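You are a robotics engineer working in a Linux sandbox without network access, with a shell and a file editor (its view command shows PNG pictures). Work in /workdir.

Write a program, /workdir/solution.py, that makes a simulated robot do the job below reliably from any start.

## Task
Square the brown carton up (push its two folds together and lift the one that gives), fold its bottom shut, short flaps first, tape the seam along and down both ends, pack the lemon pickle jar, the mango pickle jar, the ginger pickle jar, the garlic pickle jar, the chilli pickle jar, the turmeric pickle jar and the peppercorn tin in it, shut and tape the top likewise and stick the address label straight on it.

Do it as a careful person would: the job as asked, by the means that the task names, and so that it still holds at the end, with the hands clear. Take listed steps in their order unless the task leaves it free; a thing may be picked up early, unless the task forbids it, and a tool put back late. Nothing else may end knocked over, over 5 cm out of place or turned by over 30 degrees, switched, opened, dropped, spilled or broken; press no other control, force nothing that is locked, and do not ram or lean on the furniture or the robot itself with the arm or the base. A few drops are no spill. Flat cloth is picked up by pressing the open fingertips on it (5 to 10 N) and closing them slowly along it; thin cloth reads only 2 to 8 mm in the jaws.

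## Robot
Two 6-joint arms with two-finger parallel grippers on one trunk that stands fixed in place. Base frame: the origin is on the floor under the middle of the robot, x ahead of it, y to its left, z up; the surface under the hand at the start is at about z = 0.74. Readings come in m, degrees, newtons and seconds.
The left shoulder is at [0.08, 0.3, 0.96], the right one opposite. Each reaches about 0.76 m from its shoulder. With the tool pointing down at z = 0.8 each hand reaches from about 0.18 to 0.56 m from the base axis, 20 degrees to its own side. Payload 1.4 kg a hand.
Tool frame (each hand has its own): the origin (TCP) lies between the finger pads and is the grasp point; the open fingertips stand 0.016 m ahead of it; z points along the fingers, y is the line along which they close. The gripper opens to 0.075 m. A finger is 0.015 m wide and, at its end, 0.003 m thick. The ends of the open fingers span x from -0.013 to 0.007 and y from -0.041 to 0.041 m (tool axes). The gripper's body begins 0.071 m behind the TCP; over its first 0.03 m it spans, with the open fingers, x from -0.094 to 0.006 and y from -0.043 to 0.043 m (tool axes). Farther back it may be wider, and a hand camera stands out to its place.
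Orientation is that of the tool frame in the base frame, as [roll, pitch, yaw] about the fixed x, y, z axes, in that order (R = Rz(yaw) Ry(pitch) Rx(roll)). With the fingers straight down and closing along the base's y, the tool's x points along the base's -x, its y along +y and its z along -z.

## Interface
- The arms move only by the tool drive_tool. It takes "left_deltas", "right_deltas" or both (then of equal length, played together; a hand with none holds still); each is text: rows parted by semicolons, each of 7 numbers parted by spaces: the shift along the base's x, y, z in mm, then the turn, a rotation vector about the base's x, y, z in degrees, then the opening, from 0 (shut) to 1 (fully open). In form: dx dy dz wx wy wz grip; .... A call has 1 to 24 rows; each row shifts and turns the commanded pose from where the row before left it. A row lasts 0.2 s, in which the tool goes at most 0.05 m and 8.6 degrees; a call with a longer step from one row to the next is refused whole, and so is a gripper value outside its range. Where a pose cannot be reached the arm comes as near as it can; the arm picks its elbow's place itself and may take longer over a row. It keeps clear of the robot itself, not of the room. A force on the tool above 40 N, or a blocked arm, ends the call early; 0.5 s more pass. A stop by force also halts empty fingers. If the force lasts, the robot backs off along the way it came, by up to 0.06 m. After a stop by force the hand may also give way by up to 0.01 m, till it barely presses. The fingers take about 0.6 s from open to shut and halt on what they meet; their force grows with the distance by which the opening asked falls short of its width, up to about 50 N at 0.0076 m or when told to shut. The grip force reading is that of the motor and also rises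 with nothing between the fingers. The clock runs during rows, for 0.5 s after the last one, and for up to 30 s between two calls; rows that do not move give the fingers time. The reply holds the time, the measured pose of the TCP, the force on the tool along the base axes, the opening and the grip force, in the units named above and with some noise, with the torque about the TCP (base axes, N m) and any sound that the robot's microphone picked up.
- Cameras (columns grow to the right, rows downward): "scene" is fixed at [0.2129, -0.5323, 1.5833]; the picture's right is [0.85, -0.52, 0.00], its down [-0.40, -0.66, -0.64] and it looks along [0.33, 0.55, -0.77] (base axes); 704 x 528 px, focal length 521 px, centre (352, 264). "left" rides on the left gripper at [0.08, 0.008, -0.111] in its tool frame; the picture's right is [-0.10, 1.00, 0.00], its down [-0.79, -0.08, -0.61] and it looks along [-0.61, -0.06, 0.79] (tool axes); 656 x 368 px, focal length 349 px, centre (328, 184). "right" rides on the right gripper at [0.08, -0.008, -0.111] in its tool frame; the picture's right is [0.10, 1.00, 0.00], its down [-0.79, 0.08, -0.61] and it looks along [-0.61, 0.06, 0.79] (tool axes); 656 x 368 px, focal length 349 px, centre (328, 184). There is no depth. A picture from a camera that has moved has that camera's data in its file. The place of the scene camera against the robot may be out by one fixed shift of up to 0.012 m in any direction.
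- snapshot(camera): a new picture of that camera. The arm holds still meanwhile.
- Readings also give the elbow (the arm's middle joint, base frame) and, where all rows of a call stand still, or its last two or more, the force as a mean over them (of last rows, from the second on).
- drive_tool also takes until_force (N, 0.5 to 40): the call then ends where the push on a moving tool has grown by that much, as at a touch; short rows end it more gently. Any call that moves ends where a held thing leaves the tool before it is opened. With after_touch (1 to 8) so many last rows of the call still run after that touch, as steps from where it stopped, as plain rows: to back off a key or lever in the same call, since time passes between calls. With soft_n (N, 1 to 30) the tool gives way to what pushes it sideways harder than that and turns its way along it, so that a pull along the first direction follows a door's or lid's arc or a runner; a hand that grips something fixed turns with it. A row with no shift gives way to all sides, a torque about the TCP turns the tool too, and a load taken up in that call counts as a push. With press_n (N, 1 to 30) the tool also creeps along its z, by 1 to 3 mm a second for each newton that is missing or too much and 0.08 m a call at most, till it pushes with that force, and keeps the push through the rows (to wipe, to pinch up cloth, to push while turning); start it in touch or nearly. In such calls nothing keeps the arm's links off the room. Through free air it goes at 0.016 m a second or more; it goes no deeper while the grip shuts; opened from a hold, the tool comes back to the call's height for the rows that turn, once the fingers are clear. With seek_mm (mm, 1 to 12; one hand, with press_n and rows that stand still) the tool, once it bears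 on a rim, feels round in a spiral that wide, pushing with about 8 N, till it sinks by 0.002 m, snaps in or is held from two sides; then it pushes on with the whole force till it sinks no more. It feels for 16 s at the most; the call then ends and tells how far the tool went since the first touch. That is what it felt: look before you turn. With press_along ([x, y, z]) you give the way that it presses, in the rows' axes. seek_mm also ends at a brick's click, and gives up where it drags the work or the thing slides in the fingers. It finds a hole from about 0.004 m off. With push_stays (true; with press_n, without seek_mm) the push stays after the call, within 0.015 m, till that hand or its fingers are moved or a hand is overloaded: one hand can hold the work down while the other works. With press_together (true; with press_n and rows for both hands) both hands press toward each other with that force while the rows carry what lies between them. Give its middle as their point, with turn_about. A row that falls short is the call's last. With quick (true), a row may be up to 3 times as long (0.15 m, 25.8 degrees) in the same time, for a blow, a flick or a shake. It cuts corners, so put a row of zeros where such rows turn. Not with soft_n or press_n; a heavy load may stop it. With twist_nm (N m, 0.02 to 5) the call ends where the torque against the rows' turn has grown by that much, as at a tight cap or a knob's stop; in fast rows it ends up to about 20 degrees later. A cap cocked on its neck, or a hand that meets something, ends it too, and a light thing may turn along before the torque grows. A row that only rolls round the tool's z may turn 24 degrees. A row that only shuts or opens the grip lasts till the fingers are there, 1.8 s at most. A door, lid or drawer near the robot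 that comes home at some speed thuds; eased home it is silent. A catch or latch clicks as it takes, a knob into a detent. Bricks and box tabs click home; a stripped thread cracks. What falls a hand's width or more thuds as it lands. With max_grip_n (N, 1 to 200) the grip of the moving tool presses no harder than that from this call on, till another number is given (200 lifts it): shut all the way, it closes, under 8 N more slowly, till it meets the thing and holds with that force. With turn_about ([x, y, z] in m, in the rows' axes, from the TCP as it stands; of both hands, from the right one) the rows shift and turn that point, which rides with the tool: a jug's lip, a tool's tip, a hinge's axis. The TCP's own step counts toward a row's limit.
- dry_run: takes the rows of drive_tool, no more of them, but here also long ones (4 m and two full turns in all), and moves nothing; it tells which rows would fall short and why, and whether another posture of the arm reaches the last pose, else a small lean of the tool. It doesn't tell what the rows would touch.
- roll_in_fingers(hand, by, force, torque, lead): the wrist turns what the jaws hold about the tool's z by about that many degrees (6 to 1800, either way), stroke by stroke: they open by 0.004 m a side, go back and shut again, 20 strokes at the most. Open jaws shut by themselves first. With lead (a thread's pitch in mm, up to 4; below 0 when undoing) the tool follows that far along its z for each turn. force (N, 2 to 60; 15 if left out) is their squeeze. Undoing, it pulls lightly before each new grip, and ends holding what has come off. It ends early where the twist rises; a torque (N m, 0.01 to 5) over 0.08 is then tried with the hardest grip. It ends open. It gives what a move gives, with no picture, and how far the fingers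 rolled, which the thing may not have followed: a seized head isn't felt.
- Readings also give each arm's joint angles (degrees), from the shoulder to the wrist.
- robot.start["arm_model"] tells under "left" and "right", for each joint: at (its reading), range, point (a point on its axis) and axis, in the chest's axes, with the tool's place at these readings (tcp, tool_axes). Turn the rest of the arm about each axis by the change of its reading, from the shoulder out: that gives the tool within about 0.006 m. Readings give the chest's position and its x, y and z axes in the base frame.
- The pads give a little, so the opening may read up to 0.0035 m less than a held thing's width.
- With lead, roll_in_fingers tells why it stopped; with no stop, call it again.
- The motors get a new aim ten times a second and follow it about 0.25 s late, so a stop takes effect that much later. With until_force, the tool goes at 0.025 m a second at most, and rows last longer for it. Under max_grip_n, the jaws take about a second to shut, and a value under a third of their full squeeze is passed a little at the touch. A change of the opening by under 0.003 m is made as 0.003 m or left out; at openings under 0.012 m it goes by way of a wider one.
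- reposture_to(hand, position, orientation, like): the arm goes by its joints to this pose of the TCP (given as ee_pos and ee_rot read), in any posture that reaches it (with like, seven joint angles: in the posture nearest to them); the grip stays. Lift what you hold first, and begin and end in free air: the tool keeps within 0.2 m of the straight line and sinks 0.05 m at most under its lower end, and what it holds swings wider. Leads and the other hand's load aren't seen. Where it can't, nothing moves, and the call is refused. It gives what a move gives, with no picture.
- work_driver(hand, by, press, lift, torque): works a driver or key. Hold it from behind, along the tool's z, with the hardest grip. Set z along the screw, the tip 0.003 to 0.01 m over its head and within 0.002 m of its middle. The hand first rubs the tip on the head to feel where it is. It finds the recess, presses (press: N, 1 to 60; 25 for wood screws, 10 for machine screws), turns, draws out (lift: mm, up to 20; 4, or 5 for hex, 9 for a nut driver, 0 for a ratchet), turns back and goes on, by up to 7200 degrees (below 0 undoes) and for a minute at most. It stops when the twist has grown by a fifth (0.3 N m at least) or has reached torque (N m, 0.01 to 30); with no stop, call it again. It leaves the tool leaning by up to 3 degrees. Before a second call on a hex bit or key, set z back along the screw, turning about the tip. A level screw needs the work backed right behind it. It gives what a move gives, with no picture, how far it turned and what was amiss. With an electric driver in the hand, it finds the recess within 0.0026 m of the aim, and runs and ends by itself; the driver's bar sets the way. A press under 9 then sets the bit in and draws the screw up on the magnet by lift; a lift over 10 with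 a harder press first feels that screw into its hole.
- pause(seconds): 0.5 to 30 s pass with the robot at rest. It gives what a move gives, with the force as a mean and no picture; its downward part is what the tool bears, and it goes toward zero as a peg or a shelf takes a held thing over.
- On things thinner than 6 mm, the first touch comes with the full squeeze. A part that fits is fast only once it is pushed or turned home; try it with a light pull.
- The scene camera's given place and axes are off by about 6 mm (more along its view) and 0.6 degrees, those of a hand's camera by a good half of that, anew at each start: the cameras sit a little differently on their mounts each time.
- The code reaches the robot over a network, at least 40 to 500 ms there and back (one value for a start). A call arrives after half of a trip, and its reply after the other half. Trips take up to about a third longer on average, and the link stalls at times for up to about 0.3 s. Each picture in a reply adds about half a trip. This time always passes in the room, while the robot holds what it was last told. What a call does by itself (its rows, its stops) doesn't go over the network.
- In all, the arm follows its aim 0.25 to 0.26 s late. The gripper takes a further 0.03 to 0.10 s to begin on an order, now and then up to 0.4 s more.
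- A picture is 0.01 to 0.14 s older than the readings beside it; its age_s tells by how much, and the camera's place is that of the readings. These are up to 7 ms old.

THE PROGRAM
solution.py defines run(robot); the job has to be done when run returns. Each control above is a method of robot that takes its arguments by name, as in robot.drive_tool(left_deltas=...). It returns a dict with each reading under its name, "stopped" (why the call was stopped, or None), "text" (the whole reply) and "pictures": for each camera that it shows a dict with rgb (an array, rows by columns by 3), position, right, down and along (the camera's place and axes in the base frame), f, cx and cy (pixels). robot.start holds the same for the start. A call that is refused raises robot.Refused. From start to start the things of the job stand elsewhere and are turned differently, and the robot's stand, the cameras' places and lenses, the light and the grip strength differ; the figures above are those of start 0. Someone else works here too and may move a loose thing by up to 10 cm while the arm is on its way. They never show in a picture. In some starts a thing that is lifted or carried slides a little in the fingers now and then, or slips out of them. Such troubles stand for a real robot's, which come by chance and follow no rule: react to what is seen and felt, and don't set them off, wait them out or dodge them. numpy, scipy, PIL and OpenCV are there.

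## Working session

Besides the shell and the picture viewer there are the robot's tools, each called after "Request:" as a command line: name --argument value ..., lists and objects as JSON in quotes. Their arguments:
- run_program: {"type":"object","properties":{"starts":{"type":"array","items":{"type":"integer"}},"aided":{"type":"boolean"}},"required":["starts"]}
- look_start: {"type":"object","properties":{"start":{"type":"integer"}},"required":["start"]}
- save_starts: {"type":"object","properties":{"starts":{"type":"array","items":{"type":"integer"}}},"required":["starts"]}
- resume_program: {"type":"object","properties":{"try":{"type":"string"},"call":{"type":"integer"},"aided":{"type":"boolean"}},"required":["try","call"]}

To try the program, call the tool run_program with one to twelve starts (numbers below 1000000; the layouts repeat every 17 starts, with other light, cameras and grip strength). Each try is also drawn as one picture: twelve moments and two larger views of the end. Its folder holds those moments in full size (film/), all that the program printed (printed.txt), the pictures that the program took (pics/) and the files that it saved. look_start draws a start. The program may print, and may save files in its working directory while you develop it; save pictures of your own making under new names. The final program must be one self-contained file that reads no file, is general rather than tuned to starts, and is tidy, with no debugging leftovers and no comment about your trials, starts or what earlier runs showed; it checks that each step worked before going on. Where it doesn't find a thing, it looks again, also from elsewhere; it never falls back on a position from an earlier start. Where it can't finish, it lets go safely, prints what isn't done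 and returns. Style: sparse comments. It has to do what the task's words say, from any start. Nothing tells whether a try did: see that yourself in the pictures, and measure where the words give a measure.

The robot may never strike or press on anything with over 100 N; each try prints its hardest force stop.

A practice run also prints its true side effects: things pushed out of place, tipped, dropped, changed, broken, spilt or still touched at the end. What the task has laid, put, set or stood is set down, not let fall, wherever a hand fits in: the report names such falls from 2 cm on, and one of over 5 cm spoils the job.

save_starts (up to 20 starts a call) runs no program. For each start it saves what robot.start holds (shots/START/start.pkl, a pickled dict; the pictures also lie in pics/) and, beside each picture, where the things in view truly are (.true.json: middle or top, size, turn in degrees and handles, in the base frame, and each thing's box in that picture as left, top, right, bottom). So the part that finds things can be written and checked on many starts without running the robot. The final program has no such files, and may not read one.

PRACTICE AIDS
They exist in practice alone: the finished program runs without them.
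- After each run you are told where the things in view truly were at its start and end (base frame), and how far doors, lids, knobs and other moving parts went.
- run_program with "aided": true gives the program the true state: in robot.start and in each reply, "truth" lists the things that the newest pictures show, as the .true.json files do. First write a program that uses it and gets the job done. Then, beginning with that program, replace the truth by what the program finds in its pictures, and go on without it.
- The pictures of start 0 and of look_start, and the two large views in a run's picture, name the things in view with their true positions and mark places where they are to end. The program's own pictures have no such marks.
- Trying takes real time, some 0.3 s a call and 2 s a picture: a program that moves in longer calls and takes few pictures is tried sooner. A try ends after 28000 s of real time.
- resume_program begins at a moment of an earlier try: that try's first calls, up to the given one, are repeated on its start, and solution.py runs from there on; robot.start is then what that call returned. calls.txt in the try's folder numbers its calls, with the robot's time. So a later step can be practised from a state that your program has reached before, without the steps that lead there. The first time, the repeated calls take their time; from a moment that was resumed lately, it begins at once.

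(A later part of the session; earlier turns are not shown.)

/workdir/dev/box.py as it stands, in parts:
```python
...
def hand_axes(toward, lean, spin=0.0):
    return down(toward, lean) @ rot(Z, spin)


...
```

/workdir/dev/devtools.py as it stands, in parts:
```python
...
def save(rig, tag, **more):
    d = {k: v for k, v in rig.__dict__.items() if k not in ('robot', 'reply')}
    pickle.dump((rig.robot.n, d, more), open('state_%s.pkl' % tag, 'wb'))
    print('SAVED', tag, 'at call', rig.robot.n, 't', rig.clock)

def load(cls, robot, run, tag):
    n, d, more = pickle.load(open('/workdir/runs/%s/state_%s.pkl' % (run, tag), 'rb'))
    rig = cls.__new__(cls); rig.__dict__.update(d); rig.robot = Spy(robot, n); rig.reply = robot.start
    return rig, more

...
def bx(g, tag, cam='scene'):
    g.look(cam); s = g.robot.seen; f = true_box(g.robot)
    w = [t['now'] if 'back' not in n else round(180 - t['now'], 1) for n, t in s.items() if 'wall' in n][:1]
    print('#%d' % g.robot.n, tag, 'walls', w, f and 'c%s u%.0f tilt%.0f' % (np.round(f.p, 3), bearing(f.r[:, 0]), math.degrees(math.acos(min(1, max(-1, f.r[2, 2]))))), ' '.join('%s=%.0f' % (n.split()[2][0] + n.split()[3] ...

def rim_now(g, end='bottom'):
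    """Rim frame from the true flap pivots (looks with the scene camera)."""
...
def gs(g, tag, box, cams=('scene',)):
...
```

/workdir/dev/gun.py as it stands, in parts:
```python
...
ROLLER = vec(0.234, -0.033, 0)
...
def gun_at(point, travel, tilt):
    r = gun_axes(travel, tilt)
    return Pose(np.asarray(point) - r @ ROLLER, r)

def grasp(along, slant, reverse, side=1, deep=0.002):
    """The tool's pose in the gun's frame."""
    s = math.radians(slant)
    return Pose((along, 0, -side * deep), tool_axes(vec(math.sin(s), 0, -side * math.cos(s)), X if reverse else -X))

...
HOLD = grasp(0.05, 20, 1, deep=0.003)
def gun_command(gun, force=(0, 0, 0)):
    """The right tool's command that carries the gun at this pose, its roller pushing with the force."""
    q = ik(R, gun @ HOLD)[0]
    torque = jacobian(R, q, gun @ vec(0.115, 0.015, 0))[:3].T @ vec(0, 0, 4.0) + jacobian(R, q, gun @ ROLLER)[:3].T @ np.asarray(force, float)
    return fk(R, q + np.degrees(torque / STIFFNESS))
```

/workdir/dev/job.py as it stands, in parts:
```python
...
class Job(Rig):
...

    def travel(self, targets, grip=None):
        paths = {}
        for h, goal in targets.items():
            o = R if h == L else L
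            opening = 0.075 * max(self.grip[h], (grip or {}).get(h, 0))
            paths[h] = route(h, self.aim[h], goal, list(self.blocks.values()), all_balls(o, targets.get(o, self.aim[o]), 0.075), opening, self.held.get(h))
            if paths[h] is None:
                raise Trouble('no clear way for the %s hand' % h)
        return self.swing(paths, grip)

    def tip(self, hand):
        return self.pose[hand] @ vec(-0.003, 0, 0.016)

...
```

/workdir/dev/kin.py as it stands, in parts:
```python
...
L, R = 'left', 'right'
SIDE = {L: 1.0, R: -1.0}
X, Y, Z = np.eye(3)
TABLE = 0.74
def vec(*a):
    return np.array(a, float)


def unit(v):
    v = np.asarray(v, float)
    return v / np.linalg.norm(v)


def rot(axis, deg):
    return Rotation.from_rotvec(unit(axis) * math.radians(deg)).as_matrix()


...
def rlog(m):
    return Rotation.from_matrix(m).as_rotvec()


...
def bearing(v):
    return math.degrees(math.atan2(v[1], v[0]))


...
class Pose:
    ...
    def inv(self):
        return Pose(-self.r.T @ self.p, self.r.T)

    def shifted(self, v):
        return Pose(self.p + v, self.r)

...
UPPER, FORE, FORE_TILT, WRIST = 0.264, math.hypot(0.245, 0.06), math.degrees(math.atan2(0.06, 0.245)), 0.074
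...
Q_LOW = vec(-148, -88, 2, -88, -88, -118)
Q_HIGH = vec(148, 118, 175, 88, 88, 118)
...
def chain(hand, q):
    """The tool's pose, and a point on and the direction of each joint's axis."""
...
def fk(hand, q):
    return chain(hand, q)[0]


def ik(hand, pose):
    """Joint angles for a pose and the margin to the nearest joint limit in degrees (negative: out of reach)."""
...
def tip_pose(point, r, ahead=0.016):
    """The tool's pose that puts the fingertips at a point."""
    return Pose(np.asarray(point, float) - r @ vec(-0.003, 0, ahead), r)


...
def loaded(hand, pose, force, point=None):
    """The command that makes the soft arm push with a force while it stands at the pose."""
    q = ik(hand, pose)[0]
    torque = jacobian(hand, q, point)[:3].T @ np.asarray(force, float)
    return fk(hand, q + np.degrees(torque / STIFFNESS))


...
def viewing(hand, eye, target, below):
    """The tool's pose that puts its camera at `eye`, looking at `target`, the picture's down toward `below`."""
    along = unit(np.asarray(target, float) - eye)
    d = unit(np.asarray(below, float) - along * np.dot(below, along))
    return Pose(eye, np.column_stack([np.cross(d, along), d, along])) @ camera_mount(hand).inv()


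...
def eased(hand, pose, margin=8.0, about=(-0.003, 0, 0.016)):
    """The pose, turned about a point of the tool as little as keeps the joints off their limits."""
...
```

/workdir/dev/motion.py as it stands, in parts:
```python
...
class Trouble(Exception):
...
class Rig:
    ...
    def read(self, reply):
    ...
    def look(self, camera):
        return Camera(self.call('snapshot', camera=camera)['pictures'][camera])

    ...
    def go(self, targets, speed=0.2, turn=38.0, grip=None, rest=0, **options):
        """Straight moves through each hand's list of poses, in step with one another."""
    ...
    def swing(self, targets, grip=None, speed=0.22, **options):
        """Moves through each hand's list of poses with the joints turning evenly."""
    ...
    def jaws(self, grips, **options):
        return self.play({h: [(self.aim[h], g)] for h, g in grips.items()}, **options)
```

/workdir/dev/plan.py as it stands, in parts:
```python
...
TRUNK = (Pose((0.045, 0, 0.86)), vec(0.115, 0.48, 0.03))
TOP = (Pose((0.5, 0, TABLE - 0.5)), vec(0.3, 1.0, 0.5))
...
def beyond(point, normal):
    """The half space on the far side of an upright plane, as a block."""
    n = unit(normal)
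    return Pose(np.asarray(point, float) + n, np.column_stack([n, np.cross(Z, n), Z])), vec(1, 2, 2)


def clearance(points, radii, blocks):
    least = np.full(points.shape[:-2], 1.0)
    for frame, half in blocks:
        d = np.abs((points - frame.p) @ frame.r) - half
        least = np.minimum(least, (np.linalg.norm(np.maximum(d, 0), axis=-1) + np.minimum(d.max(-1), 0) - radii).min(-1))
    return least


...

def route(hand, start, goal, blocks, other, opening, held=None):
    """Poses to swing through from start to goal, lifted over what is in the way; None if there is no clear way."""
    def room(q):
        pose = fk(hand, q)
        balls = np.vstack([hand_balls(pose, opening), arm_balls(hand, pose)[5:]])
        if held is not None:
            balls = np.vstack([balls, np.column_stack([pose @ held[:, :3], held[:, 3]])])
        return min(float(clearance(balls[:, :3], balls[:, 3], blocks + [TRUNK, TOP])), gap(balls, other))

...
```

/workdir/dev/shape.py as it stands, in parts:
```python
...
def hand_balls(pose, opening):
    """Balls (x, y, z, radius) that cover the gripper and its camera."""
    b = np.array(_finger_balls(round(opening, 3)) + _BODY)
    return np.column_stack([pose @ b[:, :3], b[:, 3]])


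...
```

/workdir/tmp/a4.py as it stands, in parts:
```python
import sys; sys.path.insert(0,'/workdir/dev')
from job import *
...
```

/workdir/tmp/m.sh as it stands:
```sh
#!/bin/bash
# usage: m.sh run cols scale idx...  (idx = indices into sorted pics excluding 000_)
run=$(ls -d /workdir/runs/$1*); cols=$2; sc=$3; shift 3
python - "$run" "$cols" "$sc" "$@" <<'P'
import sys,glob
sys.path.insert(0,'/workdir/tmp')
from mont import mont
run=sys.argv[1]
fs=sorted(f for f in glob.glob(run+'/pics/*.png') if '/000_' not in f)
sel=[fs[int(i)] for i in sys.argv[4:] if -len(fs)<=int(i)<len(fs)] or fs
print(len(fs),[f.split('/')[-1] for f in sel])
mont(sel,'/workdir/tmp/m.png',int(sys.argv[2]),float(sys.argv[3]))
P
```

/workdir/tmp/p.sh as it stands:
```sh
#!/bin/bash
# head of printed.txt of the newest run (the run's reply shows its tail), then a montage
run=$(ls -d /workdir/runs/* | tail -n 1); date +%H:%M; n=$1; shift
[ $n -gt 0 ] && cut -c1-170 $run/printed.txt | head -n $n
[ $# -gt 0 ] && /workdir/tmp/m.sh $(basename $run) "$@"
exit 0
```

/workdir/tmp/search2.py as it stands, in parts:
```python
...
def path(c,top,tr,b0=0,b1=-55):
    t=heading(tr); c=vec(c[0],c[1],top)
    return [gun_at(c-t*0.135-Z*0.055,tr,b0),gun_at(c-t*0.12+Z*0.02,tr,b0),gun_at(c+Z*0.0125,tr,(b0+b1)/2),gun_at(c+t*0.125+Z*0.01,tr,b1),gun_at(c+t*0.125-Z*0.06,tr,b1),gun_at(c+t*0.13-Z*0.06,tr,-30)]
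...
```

View /workdir/tmp/m.png

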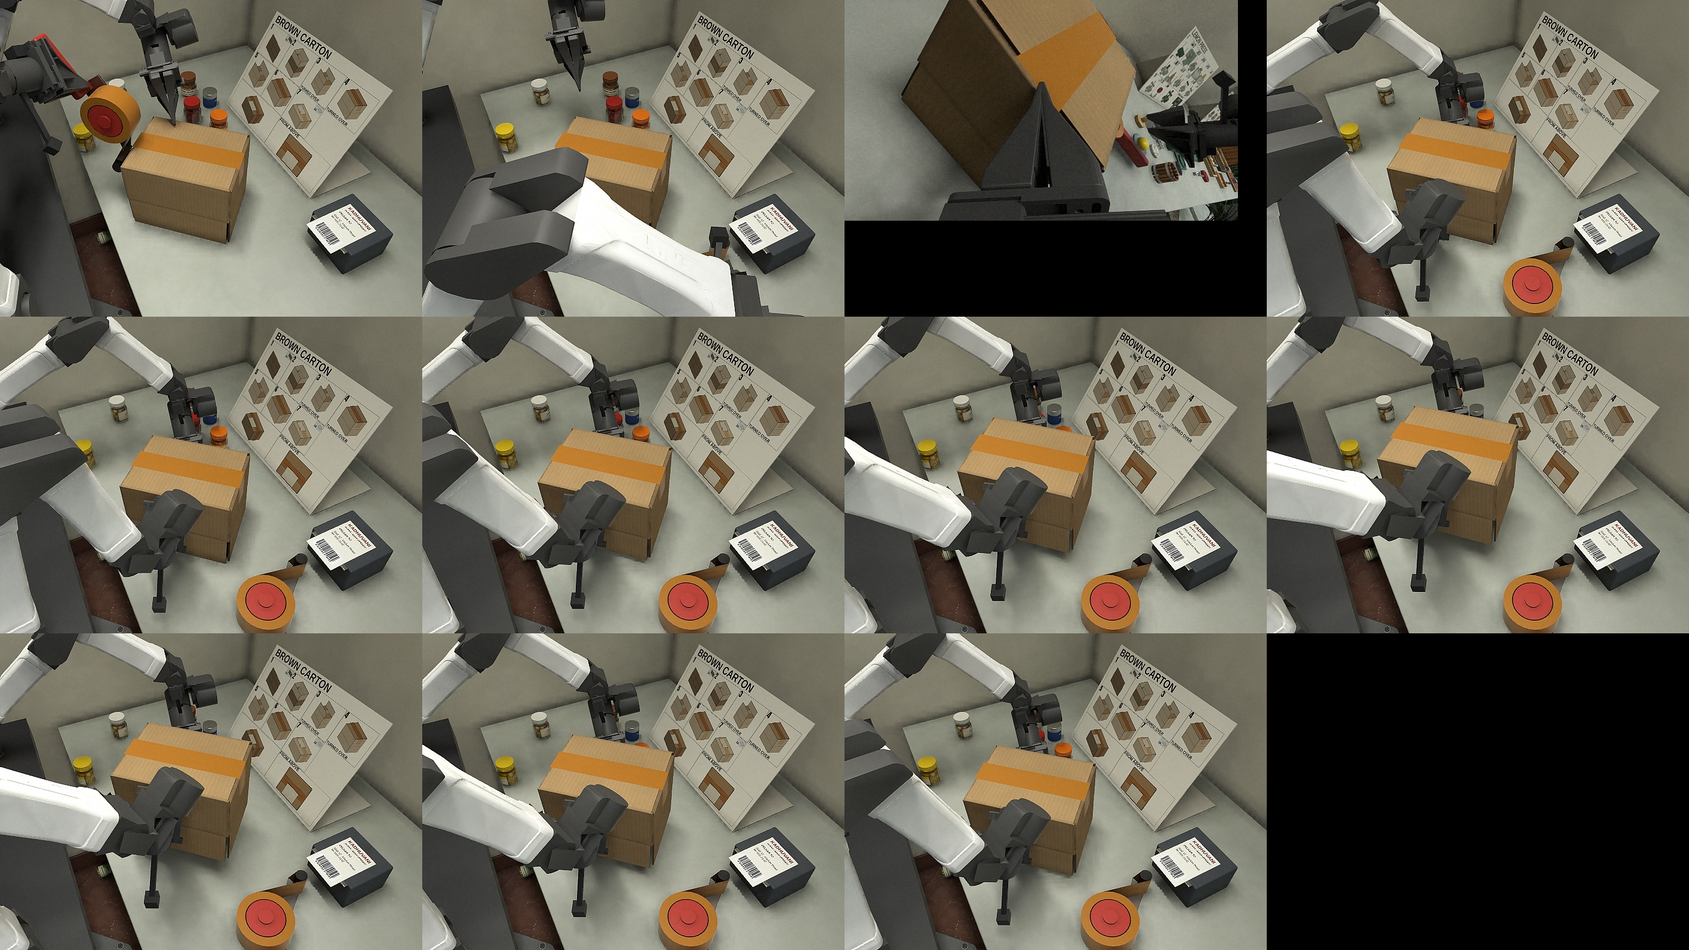

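```bash
cd /workdir; cat > solution.py <<'E'
import sys; sys.path.insert(0,'/workdir/dev')
from job import *
from devtools import *
def run(robot):
    g,m=load(Job,robot,'051_start6','taped'); box=m['box']; seam=bearing(box.r[:,0])
    axes={L:hand_axes(seam+120,60,180),R:hand_axes(seam-75,60,0)}
    def pinch(z,off=0,F=0,x=0.045):
        return {h:loaded(h,eased(h,tip_pose(box@vec(x,-SIDE[h]*(0.08+off),0)*vec(1,1,0)+z*Z,axes[h])),box.r@Y*SIDE[h]*F).shifted(bias[h]) for h in (L,R)}
    bias={L:0*Z,R:0*Z}
    def tips(tag):
        bx(g,tag+str([np.round(box.inv()@g.tip(h)+Z*box.p[2],3) for h in (L,R)]).replace('array',''))
    g.travel(pinch(0.812,0.035),grip={L:0,R:0}); g.go(pinch(0.812,0.012),speed=0.08,rest=1); tips('near')
    bias={h:g.aim[h].p-g.pose[h].p for h in (L,R)}
    g.go(pinch(0.812,0,7),speed=0.05,rest=1); tips('pinch'); save(g,'pinch',box=box,bias=bias)
    for z in (0.85,0.89,0.92,0.95): g.go(pinch(z,0,7),speed=0.06,rest=1); tips('lift')
    for F in (5,4,3): g.go(pinch(0.95,0,F),speed=0.06,rest=3); tips('F%d'%F)
E
```

```text
(no output)
```

Request:
resume_program --try "051_start6" --call 275 --aided true

```text
start 6: the program ran to its end; ended at 437 s after 20 calls; force stops 0; side effects: pc mango on the floor; pc carton back top is still touched; pc carton front top is still touched; pc carton is still touched; pc mango was dropped, not set down; picture: runs/052_start6/film.png
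truly, at the start (base frame, m): brown carton middle [0.435, 0.03, 0.742], turned -90.0 degrees; lemon pickle jar middle [0.26, 0.24, 0.775], turned -124.0 degrees; brown carton inside top [0.393, 0.03, 0.823], turned -90.0 degrees; mango pickle jar middle [0.376, 0.186, 0.775], turned -51.0 degrees; ginger pickle jar middle [0.609, 0.344, 0.775], turned -44.0 degrees; garlic pickle jar middle [0.402, 0.403, 0.775], turned 85.0 degrees; chilli pickle jar middle [0.565, 0.22, 0.775], turned 149.0 degrees; turmeric pickle jar middle [0.604, 0.131, 0.775], turned -24.0 degrees; peppercorn tin middle [0.643, 0.263, 0.766], turned 78.0 degrees; address label middle [0.65, -0.31, 0.815], turned -90.0 degrees; brown carton back bottom flap middle [0.346, -0.13, 0.751], turned to 0.0 degrees (shut 90.0, open 0.0); brown carton front bottom flap middle [0.346, 0.03, 0.742], turned to 0.0 degrees (shut 90.0, open 0.0); brown carton left bottom flap middle [0.35, 0.06, 0.748], turned to 0.0 degrees (shut 90.0, open 0.0); brown carton right bottom flap middle [0.35, -0.16, 0.745], turned to -0.0 degrees (shut 90.0, open 0.0); brown carton back wall middle [0.435, -0.13, 0.751], turned to 178.0 degrees (shut 90.0, open 0.0); brown carton left wall middle [0.435, 0.06, 0.748], turned to 2.0 degrees (shut 90.0, open 0.0)
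truly, at the end (base frame, m): brown carton middle [0.362, -0.132, 0.997], turned -48.0 degrees; lemon pickle jar middle [0.26, 0.24, 0.775], turned -124.0 degrees; brown carton inside top [0.429, -0.082, 1.036], turned -48.0 degrees; mango pickle jar middle [0.23, 0.473, 0.025], turned -90.0 degrees; ginger pickle jar middle [0.609, 0.344, 0.775], turned -44.0 degrees; garlic pickle jar middle [0.402, 0.403, 0.775], turned 85.0 degrees; address label middle [0.65, -0.31, 0.815], turned -90.0 degrees; brown carton front top flap middle [0.35, -0.119, 0.91], turned to 4.3 degrees (shut 90.0, open 0.0); brown carton back top flap middle [0.468, -0.011, 0.905], turned to 1.7 degrees (shut 90.0, open 0.0); brown carton back wall middle [0.483, -0.022, 0.991], turned to 90.0 degrees (shut 90.0, open 0.0); brown carton left top flap middle [0.336, 0.015, 0.934], turned to 1.0 degrees (shut 90.0, open 0.0); brown carton back bottom flap middle [0.461, -0.055, 1.04], turned to 90.7 degrees (shut 90.0, open 0.0); brown carton left wall middle [0.349, 0.005, 1.017], turned to 90.0 degrees (shut 90.0, open 0.0); brown carton front bottom flap middle [0.4, -0.111, 1.042], turned to 90.6 degrees (shut 90.0, open 0.0); brown carton left bottom flap middle [0.382, -0.03, 1.047], turned to 98.0 degrees (shut 90.0, open 0.0); brown carton right top flap middle [0.482, -0.148, 0.888], turned to -0.0 degrees (shut 90.0, open 0.0)
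truly, parts that move: brown carton back bottom flap turns from 90 (shut) to 0 (open) degrees: 0 at the start, 0 to 90.9 on the way, 90.7 at the end; brown carton front bottom flap turns from 90 (shut) to 0 (open) degrees: 0 at the start, 0 to 90.7 on the way, 90.6 at the end; brown carton left bottom flap turns from 90 (shut) to 0 (open) degrees: 0 at the start, 0 to 99.5 on the way, 98 at the end; brown carton right bottom flap turns from 90 (shut) to 0 (open) degrees: -0 at the start, -0 to 99.4 on the way, 99.4 at the end; brown carton back wall turns from 90 (shut) to 0 (open) degrees: 178 at the start, 90 to 178 on the way, 90 at the end; brown carton left wall turns from 90 (shut) to 0 (open) degrees: 2 at the start, 2 to 90 on the way, 90 at the end; brown carton left top flap turns from 90 (shut) to 0 (open) degrees: 1 at the start, 1 to 1 on the way, 1 at the end; brown carton front top flap turns from 90 (shut) to 0 (open) degrees: 1.2 at the start, 1.2 to 4.3 on the way, 4.3 at the end
#279 near[([ 0.048, -0.094,  0.804]), ([0.048, 0.094, 0.812])] walls [90.0] c[ 0.427 -0.066  0.869] u137 tilt180 bb=91 bt=0 fb=91 ft=1 lt=1 
#281 pinch[([ 0.045, -0.081,  0.81 ]), ([0.047, 0.087, 0.805])] walls [90.0] c[ 0.42  -0.073  0.869] u138 tilt180 bb=91 bt=1 fb=91 ft=4 lt=1 
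SAVED pinch at call 281 t 421.7
#283 lift[([ 0.046, -0.08 ,  0.844]), ([0.047, 0.088, 0.838])] walls [90.0] c[ 0.419 -0.076  0.898] u134 tilt172 bb=91 bt=2 fb=91 ft=4 lt=1 
#285 lift[([ 0.044, -0.08 ,  0.884]), ([0.047, 0.088, 0.879])] walls [90.0] c[ 0.42  -0.076  0.938] u134 tilt172 bb=91 bt=2 fb=91 ft=4 lt=1 
#287 lift[([ 0.044, -0.081,  0.911]), ([0.047, 0.088, 0.907])] walls [90.0] c[ 0.421 -0.075  0.966] u134 tilt172 bb=91 bt=2 fb=91 ft=4 lb=98 lt=1 
#289 lift[([ 0.043, -0.082,  0.941]), ([0.046, 0.087, 0.936])] walls [90.0] c[ 0.422 -0.076  0.995] u133 tilt172 bb=91 bt=2 fb=91 ft=4 lb=98 lt=1 rt=-0 
#291 F5[([ 0.043, -0.083,  0.944]), ([0.046, 0.087, 0.938])] walls [90.0] c[ 0.422 -0.076  0.996] u133 tilt171 bb=91 bt=2 fb=91 ft=4 lb=98 lt=1 rt=-0 
#293 F4[([ 0.043, -0.083,  0.945]), ([0.046, 0.087, 0.938])] walls [90.0] c[ 0.422 -0.075  0.997] u133 tilt171 bb=91 bt=2 fb=91 ft=4 lb=98 lt=1 rt=-0 
#295 F3[([ 0.042, -0.084,  0.945]), ([0.047, 0.087, 0.938])] walls [90.0] c[ 0.422 -0.077  0.994] u132 tilt168 bb=91 bt=2 fb=91 ft=4 lb=98 lt=1 rt=-0
```

```bash
cd /workdir; tmp/p.sh 0 4 0.55 2 3 4 5 6 7 8 9
```

```text
00:31
10 ['350_scene.png', '352_scene.png', '354_scene.png', '356_scene.png', '358_scene.png', '360_scene.png', '362_scene.png', '364_scene.png']
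```

View /workdir/tmp/m.png

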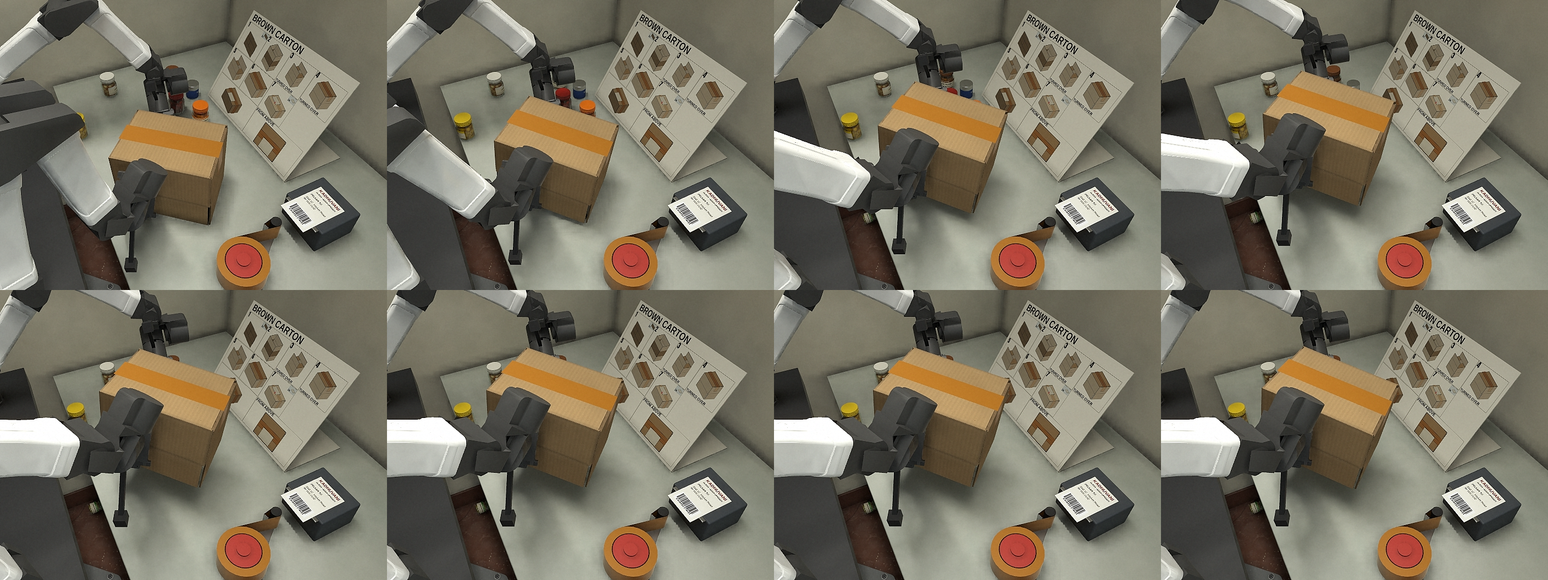

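```bash
cd /workdir; cat > tmp/a4.py <<'E'
import sys; sys.path.insert(0,'/workdir/dev')
from job import *
from scipy.optimize import minimize
H,c=float(sys.argv[1]),(float(sys.argv[2]),float(sys.argv[3]))
box=Pose((*c,0),rot(Z,H))
B=hand_balls(Pose(),0); B=B[B[:,2]<-0.02]
def ev(h,v,n=7):
    s=-SIDE[h]; tw=0; m=99; cl=1; last=None
    for t in np.linspace(0,1,n):
        u=v[:3]*(1-t)+v[3:6]*t; u[:2]+=v[6:8]*4*t*(1-t)
        r=hand_axes(H-s*90+u[0],u[1],u[2])
        z=np.interp(t,(0,0.15,0.85,1),(0.83,0.90,0.90,0.826))
        p=tip_pose(box@vec(0,s*0.08,z),r); m=min(m,ik(h,p)[1],ik(h,loaded(h,p,box.r@Y*-s*9))[1])
        cl=min(cl,clearance(p@B[:,:3],B[:,3],[beyond(box@vec(0,s*0.08,0),box.r@Y*-s),TRUNK,TOP]))
        if last is not None: tw+=math.degrees(rlog(r@last.T)@box.r[:,1])
        last=r
    return tw,m,cl
for h in (L,R):
    best=None
    for mid in ((0,) if h==R else (180,230)):
      for sg in (1,):
        v0=vec(20*(h==L),60,mid-80,20*(h==L),60,mid+80,0,0)
        def cost(v):
            tw,m,cl=ev(h,v); return -min(abs(tw),185)+4*max(0,12-m)+6000*max(0,0.017-cl)-0.3*min(m,25)
        r=minimize(cost,v0,method='Nelder-Mead',options=dict(maxfev=500,initial_simplex=np.vstack([v0,v0+15*np.eye(8)])))
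        print(h,r.x.round(),np.round(ev(h,r.x,15),3))
E
python tmp/a4.py 146 0.445 -0.06 & python tmp/a4.py 136 0.426 -0.065 > tmp/o2; wait; cat tmp/o2
```

```text
left [ 15.  80. 130.  26.  81. 261.  -2. -30.] [1.10078e+02 3.67500e+00 1.70000e-02]
left [ 14.  58. 157.  30.  71. 377.  10.   8.] [1.85065e+02 1.49180e+01 1.70000e-02]
right [ -6.  49. -77.  -6.  62. 121.  11.  22.] [-1.85108e+02  2.08640e+01  1.70000e-02]
left [ 24.  83. 126.  36.  85. 278.  -3.  -4.] [1.33496e+02 3.44400e+00 1.70000e-02]
left [ 19.  55. 150.  30.  73. 316.   7.  -0.] [1.38449e+02 1.10120e+01 2.40000e-02]
right [ -9.  42. -99.   5.  64. 108.  25.  25.] [-1.84713e+02  1.55160e+01  1.70000e-02]
```

```bash
cd /workdir; cat > solution.py <<'E'
import sys; sys.path.insert(0,'/workdir/dev')
from job import *
from devtools import *
def run(robot):
    g,m=load(Job,robot,'051_start6','taped'); box=m['box']; goal=Pose((0.445,-0.06,box.p[2]),rot(Z,146))
    W={L:((16,58,160),(30,70,370),(8,6,0)),R:((-6,62,118),(-6,50,-77),(10,20,0))}
    def pinch(b,t,z,off=0,F=0):
        out={}
        for h in (L,R):
            s=-SIDE[h]; u=vec(*W[h][0])*(1-t)+vec(*W[h][1])*t+vec(*W[h][2])*4*t*(1-t)
            r=hand_axes(bearing(b.r[:,0])-s*90+u[0],u[1],u[2])
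            out[h]=loaded(h,eased(h,tip_pose(b@vec(0,s*(0.08+off),0)*vec(1,1,0)+z*Z,r)),b.r@Y*-s*F).shifted(bias[h])
        return out
    def along(steps): return {h:[p[h] for p in steps] for h in (L,R)}
    bias={L:0*Z,R:0*Z}
    def tips(tag,b):
        bx(g,tag+str([np.round(b.inv()@g.tip(h)+Z*box.p[2],3) for h in (L,R)]).replace('array',''))
    g.travel(pinch(box,0,0.83,0.035),grip={L:0,R:0}); g.go(pinch(box,0,0.83,0.012),speed=0.08,rest=1); tips('near',box)
    bias={h:g.aim[h].p-g.pose[h].p for h in (L,R)}
    g.go(pinch(box,0,0.83,0,9),speed=0.05,rest=1); tips('pinch',box)
    g.go(along([pinch(box,0,0.86,0,9),pinch(goal,0.05,0.905,0,9)]),speed=0.08); tips('lift',goal)
    for t in (0.25,0.5,0.75,0.95):
        g.go(along([pinch(goal,u,0.905,0,9) for u in (t-0.1,t)]),turn=40); tips('t%.2f'%t,goal)
    g.go(pinch(goal,1,0.85,0,9),speed=0.06,rest=1); tips('low',goal)
    g.go(pinch(goal,1,0.82,0,8),speed=0.04,rest=1); tips('down',goal)
    g.go(pinch(goal,1,0.83,0.03),speed=0.05); tips('free',goal); save(g,'upright')
E
```

```text
(no output)
```

Request:
resume_program --try "051_start6" --call 275 --aided true

```text
start 6: the program crashed; ended at 407 s after 0 calls; force stops 0; side effects: pc mango on the floor; pc carton left is still touched; pc carton left bottom is still touched; pc mango was dropped, not set down; picture: runs/053_start6/film.png
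truly, at the start (base frame, m): brown carton middle [0.435, 0.03, 0.742], turned -90.0 degrees; lemon pickle jar middle [0.26, 0.24, 0.775], turned -124.0 degrees; brown carton inside top [0.393, 0.03, 0.823], turned -90.0 degrees; mango pickle jar middle [0.376, 0.186, 0.775], turned -51.0 degrees; ginger pickle jar middle [0.609, 0.344, 0.775], turned -44.0 degrees; garlic pickle jar middle [0.402, 0.403, 0.775], turned 85.0 degrees; chilli pickle jar middle [0.565, 0.22, 0.775], turned 149.0 degrees; turmeric pickle jar middle [0.604, 0.131, 0.775], turned -24.0 degrees; peppercorn tin middle [0.643, 0.263, 0.766], turned 78.0 degrees; address label middle [0.65, -0.31, 0.815], turned -90.0 degrees; brown carton back bottom flap middle [0.346, -0.13, 0.751], turned to 0.0 degrees (shut 90.0, open 0.0); brown carton front bottom flap middle [0.346, 0.03, 0.742], turned to 0.0 degrees (shut 90.0, open 0.0); brown carton left bottom flap middle [0.35, 0.06, 0.748], turned to 0.0 degrees (shut 90.0, open 0.0); brown carton right bottom flap middle [0.35, -0.16, 0.745], turned to -0.0 degrees (shut 90.0, open 0.0); brown carton back wall middle [0.435, -0.13, 0.751], turned to 178.0 degrees (shut 90.0, open 0.0); brown carton left wall middle [0.435, 0.06, 0.748], turned to 2.0 degrees (shut 90.0, open 0.0)
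truly, at the end (base frame, m): brown carton middle [0.372, -0.125, 0.869], turned -44.0 degrees; lemon pickle jar middle [0.26, 0.24, 0.775], turned -124.0 degrees; brown carton inside top [0.429, -0.066, 0.911], turned -44.0 degrees; ginger pickle jar middle [0.609, 0.344, 0.775], turned -44.0 degrees; garlic pickle jar middle [0.402, 0.403, 0.775], turned 85.0 degrees; chilli pickle jar middle [0.565, 0.22, 0.775], turned 149.0 degrees; turmeric pickle jar middle [0.604, 0.131, 0.775], turned -24.0 degrees; peppercorn tin middle [0.643, 0.263, 0.766], turned 78.0 degrees; address label middle [0.65, -0.31, 0.815], turned -90.0 degrees; brown carton left wall middle [0.348, 0.012, 0.869], turned to 90.0 degrees (shut 90.0, open 0.0); brown carton left bottom flap middle [0.377, -0.016, 0.907], turned to 99.3 degrees (shut 90.0, open 0.0); red tape gun middle [0.442, -0.371, 0.769], turned 51.0 degrees; brown carton front bottom flap middle [0.4, -0.095, 0.917], turned to 90.7 degrees (shut 90.0, open 0.0); brown carton back bottom flap middle [0.457, -0.036, 0.917], turned to 90.8 degrees (shut 90.0, open 0.0); brown carton left top flap middle [0.348, 0.011, 0.784], turned to 1.0 degrees (shut 90.0, open 0.0); brown carton back wall middle [0.485, -0.006, 0.869], turned to 90.0 degrees (shut 90.0, open 0.0)
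truly, parts that move: brown carton back bottom flap turns from 90 (shut) to 0 (open) degrees: 0 at the start, 0 to 90.8 on the way, 90.8 at the end; brown carton front bottom flap turns from 90 (shut) to 0 (open) degrees: 0 at the start, 0 to 90.7 on the way, 90.7 at the end; brown carton left bottom flap turns from 90 (shut) to 0 (open) degrees: 0 at the start, 0 to 99.4 on the way, 99.3 at the end; brown carton right bottom flap turns from 90 (shut) to 0 (open) degrees: -0 at the start, -0 to -0 on the way, -0 at the end; brown carton back wall turns from 90 (shut) to 0 (open) degrees: 178 at the start, 90 to 178 on the way, 90 at the end; brown carton left wall turns from 90 (shut) to 0 (open) degrees: 2 at the start, 2 to 90 on the way, 90 at the end; brown carton left top flap turns from 90 (shut) to 0 (open) degrees: 1 at the start, 1 to 1 on the way, 1 at the end
Traceback (most recent call last):
  File "solution.py", line 18, in run
    g.travel(pinch(box,0,0.83,0.035),grip={L:0,R:0}); g.go(pinch(box,0,0.83,0.012),speed=0.08,rest=1); tips('near',box)
    ~~~~~~~~^^^^^^^^^^^^^^^^^^^^^^^^^^^^^^^^^^^^^^^^
  File "/workdir/dev/job.py", line 17, in travel
    raise Trouble('no clear way for the %s hand' % h)
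motion.Trouble: no clear way for the right hand
```

```bash
cd /workdir; tmp/p.sh 0 4 0.55 2 4 5 6 7 8 9 10
```

```text
00:33
1 ['344_left.png']
```

View /workdir/tmp/m.png

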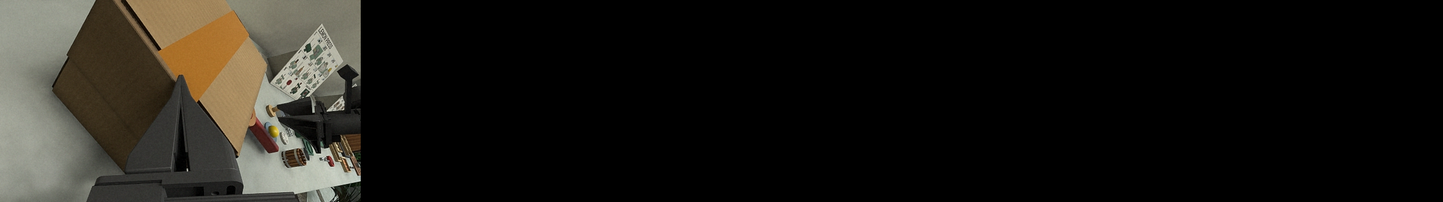

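```bash
cd /workdir; cp -r dev dev_old; cat > dev/shape.py <<'E'
from kin import *
import functools
import heapq

TRUNK = (Pose((0.045, 0, 0.86)), vec(0.115, 0.48, 0.03))
TOP = (Pose((0.5, 0, TABLE - 0.5)), vec(0.34, 1.0, 0.5))
NO_BALLS = np.zeros((0, 4))


@functools.lru_cache(None)
def tool_balls(opening):
    """Balls (x, y, z, radius) that cover the gripper and its camera, in the tool's frame."""
    balls = []
    for side in (-1, 1):
        for back, reach, rib in ((0.002, 0.008, 0.003), (0.015, 0.014, 0.005), (0.03, 0.023, 0.008), (0.045, 0.035, 0.012),
                                 (0.06, 0.052, 0.016), (0.078, 0.08, 0.02)):
            r = rib / 2 + 0.001
            balls += [(x, side * (opening + rib) / 2, 0.016 - back, r) for x in np.linspace(0.007 - r, r - reach, 2 + int(reach / 0.02))]
    balls += [(x, y, -0.086, 0.016) for x in (-0.009, -0.044, -0.079) for y in (-0.03, 0, 0.03)]
    balls += [(-0.044, 0, z, 0.036) for z in (-0.11, -0.14, -0.166)]
    return np.array(balls + [(0.02, 0, -0.11, 0.008), (0.045, 0, -0.11, 0.008), (0.08, 0, -0.111, 0.02)])


def moved(pose, balls):
    return np.column_stack([pose @ balls[:, :3], balls[:, 3]])


def hand_balls(pose, opening):
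    return moved(pose, tool_balls(round(opening, 3)))


def link_balls(points, axes):
    _, shoulder, elbow, pitch, wrist, _ = points
    knee = elbow + 0.06 * np.cross(rot(axes[2], FORE_TILT) @ unit(pitch - elbow), axes[2])
    balls = [(*(shoulder + (elbow - shoulder) * t), 0.045) for t in (0.3, 0.55, 0.8, 1.0)]
    balls += [(*(knee + (pitch - knee) * t), 0.04) for t in (0.15, 0.45, 0.75)]
    return np.array(balls + [(*pitch, 0.045), (*(pitch + wrist) / 2, 0.045), (*wrist, 0.045), (*(wrist + 0.06 * axes[4]), 0.04)])


def arm_balls(hand, pose):
    return link_balls(*chain(hand, ik(hand, pose)[0])[1:])


def all_balls(hand, pose, opening=0.0):
    return np.vstack([hand_balls(pose, opening), arm_balls(hand, pose)])


def gap(a, b):
    return (np.linalg.norm(a[:, None, :3] - b[None, :, :3], axis=2) - a[:, None, 3] - b[None, :, 3]).min()


def clearance(points, radii, blocks):
    """The least distance of balls from blocks, each a frame and its half sizes."""
    origins, axes, halves = (np.array(part) for part in zip(*((f.p, f.r, half) for f, half in blocks)))
    d = np.abs(np.einsum('...nbi,bij->...nbj', points[..., None, :] - origins, axes)) - halves
    return (np.linalg.norm(np.maximum(d, 0), axis=-1) + np.minimum(d.max(-1), 0) - radii[:, None]).min((-1, -2))


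def route(hand, start, goal, blocks, other, opening, held=NO_BALLS, spare=0.025):
    """Poses to swing through from start to goal, clear of the blocks and the other arm; None if there is no way."""
    carried = np.vstack([tool_balls(round(opening, 3)), held])
    weight = vec(1, 1, 0.7, 0.4, 0.35, 0.25)

    def room(q):
        pose, points, axes = chain(hand, q)
        arm = link_balls(points, axes)
        balls = np.vstack([moved(pose, carried), arm[4:]])
        free = min(clearance(balls[:, :3], balls[:, 3], blocks + [TRUNK, TOP]), gap(np.vstack([balls, arm[:4]]), other) - 0.025)
        return min(free, gap(balls[:len(carried)], arm[:3]))

    ends = [ik(hand, pose)[0] for pose in (start, goal)]
    near = [min(room(q), spare) - 0.002 for q in ends]

    def fits(q):
        return room(q) > min([spare] + [least + 0.0008 * np.linalg.norm((q - end) * weight) for least, end in zip(near, ends)])

    def clear(a, b):
        ts = np.linspace(0, 1, 3 + int(np.linalg.norm((b - a) * weight) / 2.2))[1:-1]
        return all(fits(a + (b - a) * t) for t in ts[np.argsort(np.arange(len(ts)) * 0.618 % 1)])

    if clear(*ends):
        return [goal]
    nodes, random = list(ends), np.random.default_rng(0)
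    for pose, q in zip((start, goal), ends):
        away = [d * way for d in (0.04, 0.09, 0.15) for way in (Z, -pose.r[:, 2], unit(Z - pose.r[:, 2] + 1e-6))]
        nodes += [ik(hand, pose.shifted(v))[0] for v in away] + [q - vec(0, d, 0, 0, 0, 0) for d in (12, 24, 36)]
    known = {}
    for batch in range(4):
        for _ in range(40 * batch):
            t = random.choice([0, random.random(), 1])
            nodes.append(ends[0] + (ends[1] - ends[0]) * t + random.normal((0, -18, 0, 0, 0, 0), 15) * random.random() * 1.6)
        nodes = ends + [q for q in nodes[2:] if min((q - Q_LOW).min(), (Q_HIGH - q).min()) > 5 and fits(q)]
        length = np.linalg.norm((np.array(nodes)[:, None] - np.array(nodes)) * weight, axis=2) + 6
        queue, done = [(0.0, 0.0, [0])], set()
        while queue:
            _, cost, path = heapq.heappop(queue)
            i = path[-1]
            if i in done:
                continue
            if i:
                key = (tuple(nodes[path[-2]]), tuple(nodes[i]))
                if key not in known:
                    known[key] = clear(nodes[path[-2]], nodes[i])
                if not known[key]:
                    continue
            if i == 1:
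                return [fk(hand, nodes[k]) for k in path[1:-1]] + [goal]
            done.add(i)
            for k in np.r_[1, np.argsort(length[i])[1:14]]:
                if k not in done:
                    heapq.heappush(queue, (cost + length[i, k] + length[k, 1], cost + length[i, k], path + [k]))
    return None
E
python - <<'E'
import re
s=open('dev/plan.py').read()
s=s[:s.index('def route(')].rstrip()+'\n'
a=s.index('def clearance('); b=s.index('TURNS =')
s=s[:a]+s[b:]
s=re.sub(r'TRUNK = .*\nTOP = .*\n','',s)
open('dev/plan.py','w').write(s)
s=open('dev/job.py').read()
a=s.index('    def travel('); b=s.index('    def tip(')
s=s[:a]+'''    def body(self, hand, pose=None):
        pose = pose or self.aim[hand]
        return np.vstack([all_balls(hand, pose, 0.075 * self.grip[hand]), moved(pose, self.held.get(hand, NO_BALLS))])

    def travel(self, targets, grip=None, speed=0.25):
        """Takes the hands to these poses by clear ways, together where they cannot meet."""
        paths, swept = {}, {h: self.body(h) for h in (L, R)}
        for h, goal in targets.items():
            opening = 0.075 * max(self.grip[h], (grip or {}).get(h, 0))
            args = (h, self.aim[h], eased(h, goal, 4), list(self.blocks.values()))
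            path = route(*args, swept[OTHER[h]], opening, self.held.get(h, NO_BALLS))
            if path is None and paths:
                self.swing(paths, grip, speed)
                paths, path = {}, route(*args, self.body(OTHER[h]), opening, self.held.get(h, NO_BALLS))
            if path is None:
                raise Trouble('there is no clear way for the %s hand' % h)
            paths[h] = path
            qs = [ik(h, p)[0] for p in [self.aim[h]] + path]
            swept[h] = np.vstack([self.body(h, fk(h, a + (b - a) * t))[-26:] for a, b in zip(qs, qs[1:]) for t in np.linspace(0, 1, 4)])
        return self.swing(paths, grip, speed)

'''+s[b:]
open('dev/job.py','w').write(s)
s=open('dev/kin.py').read()
s=s.replace("SIDE = {L: 1.0, R: -1.0}","SIDE = {L: 1.0, R: -1.0}\nOTHER = {L: R, R: L}")
open('dev/kin.py','w').write(s)
E
cat > tmp/a5.py <<'E'
import sys; sys.path.insert(0,'/workdir/dev')
from job import *
import pickle,time
n,d,m=pickle.load(open('runs/051_start6/state_taped.pkl','rb')); box=m['box']
g=Job.__new__(Job); g.__dict__.update(d)
g.swing=lambda p,*a:(print({h:[ik(h,x)[0].round() for x in v] for h,v in p.items()}),g.aim.update({h:v[-1] for h,v in p.items()}))
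T={}
for h,u in ((L,(16,58,160)),(R,(-6,62,118))):
    s=-SIDE[h]; T[h]=tip_pose(box@vec(0,s*0.115,0)*vec(1,1,0)+0.83*Z,hand_axes(bearing(box.r[:,0])-s*90+u[0],u[1],u[2])); print(ik(h,T[h]))
t=time.time(); g.travel(T); print(time.time()-t)
E
python tmp/a5.py; python - <<'E'
from PIL import Image
import numpy as np
im=Image.open('/workdir/runs/053_start6/pics/344_left.png').crop((80,0,500,330)).resize((840,660),Image.LANCZOS)
Image.fromarray((255*(np.array(im)/255.)**0.55).astype('uint8')).save('/workdir/tmp/m.png')
E
```

```text
(array([-13.15361959,  89.72860374,  13.76078511,  98.5161506 ,
       -55.14101205, -83.77906255]), -12.00960339720164)
(array([  4.72780808,  29.75360116, 171.39609278, -78.00353499,
        30.8383847 ,  99.49149486]), np.float64(3.603907224537892))
{'left': [array([-70.,   8., 155., -46.,  44., 108.]), array([-67.,  -2., 147., -28.,  40., 110.]), array([-13.,  41.,  38.,  76., -56., -93.]), array([-13.,  77.,  38.,  76., -56., -93.])], 'right': [array([-31.,   3., 104.,  48.,  20.,  94.]), array([  4., -30., 157.,  -3.,  32.,  99.]), array([-17., -45., 164.,  16.,  48.,  82.]), array([  4.,  29., 171., -76.,  32.,  99.])]}
0.5624852180480957
```

View /workdir/tmp/m.png

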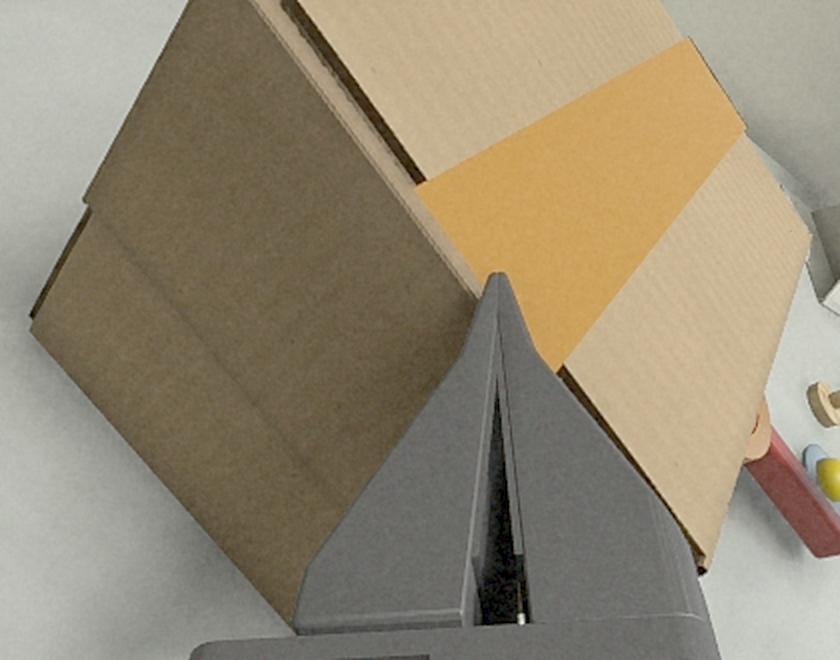

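```bash
cd /workdir; grep -n "rip\|touch\|wall" runs/045_start6/printed.txt | head -4 | cut -c1-120; cat > solution.py <<'E'
import sys; sys.path.insert(0,'/workdir/dev')
from job import *
from devtools import *
def run(robot):
    g,m=load(Job,robot,'050_start6','end'); box=m['box']; bias=m['bias']; seam=bearing(box.r[:,0])
    def roller(): return box.inv()@(g.pose[R]@HOLD.inv()@ROLLER)
    def at(x,z,beta,F=(0,0,0),speed=0.05,tag='',cams=(),rest=0):
        g.go({R:gun_command(gun_at(box@(vec(x,0,z)+bias),seam,beta),box.r@vec(*F))},speed=speed,turn=25,rest=rest)
        bias[1]-=0.3*roller()[1]
        if tag: gs(g,tag,box,cams)
        return roller()
    side=tip_pose(box@vec(0.06,-0.058,0.004),hand_axes(seam+120,64,0)); g.go({L:loaded(L,side,-18*Z)},speed=0.08)
    at(0.105,0.024,-52,(0,0,-5),tag='edge')
    at(0.13,0.012,-54,(-1,0,-2),tag='over')
    p=at(0.125,0.0,-54,(-5,0,0),tag='corner')
    at(p[0],-0.005,-54,(-6,0,0),tag='wall')
    at(p[0],-0.045,-54,(-6,0,0),tag='wall',cams=('scene',))
    at(p[0],-0.045,-36,(-5,0,0),tag='cut'); at(0.15,-0.04,-35)
    g.go({L:g.pose[L].shifted((0.0,0.08,0.05))}); at(0.15,0.06,-25,speed=0.1); at(0,0.08,-25,speed=0.15)
    G2=Pose((0.40,-0.45,0.769),rot(Z,55)); V=grasp(0.05,20,1,deep=0.003)
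    T=gun_command(gun_at(box@vec(-0.2,0.05,0.05),seam,0))
    g.swing({R:[T,(G2@V).shifted((0,0,0.16))]}); g.go({R:(G2@V).shifted((0,0,0.03))},speed=0.1); g.go({R:(G2@V).shifted((0,0,0.003))},speed=0.05,rest=2)
    g.jaws({R:0.7}); g.go({R:(G2@V).shifted((0,0,0.1))}); box=rim_now(g); seam=bearing(box.r[:,0])
    g.blocks={'box':(box.shifted(-0.088*Z),vec(0.11,0.08,0.088))}
    g.travel({L:eased(L,viewing(L,box@vec(0.30,-0.03,0.08),box@vec(0.11,0,0.0),-Z),8)},grip={L:1}); g.look(L)
    save(g,'taped',box=box)
E
```

```text
1:#212 touch roller [-0.135 -0.005 -0.046] beta 3 roll 0 yaw -0 F [-7. -0. -3.] [-0.     0.001 -0.048] bb=88 fb=91 ft=-2
2:  [213 drive_tool]  {'heard': 'rip'}
3:#213 wall roller [-0.135 -0.005 -0.019] beta 3 roll -0 yaw -0 F [-5.  0. -7.] [-0.     0.001 -0.048] bb=88 fb=91 ft=-2
4:  [214 drive_tool]  {'heard': 'rip'}
```

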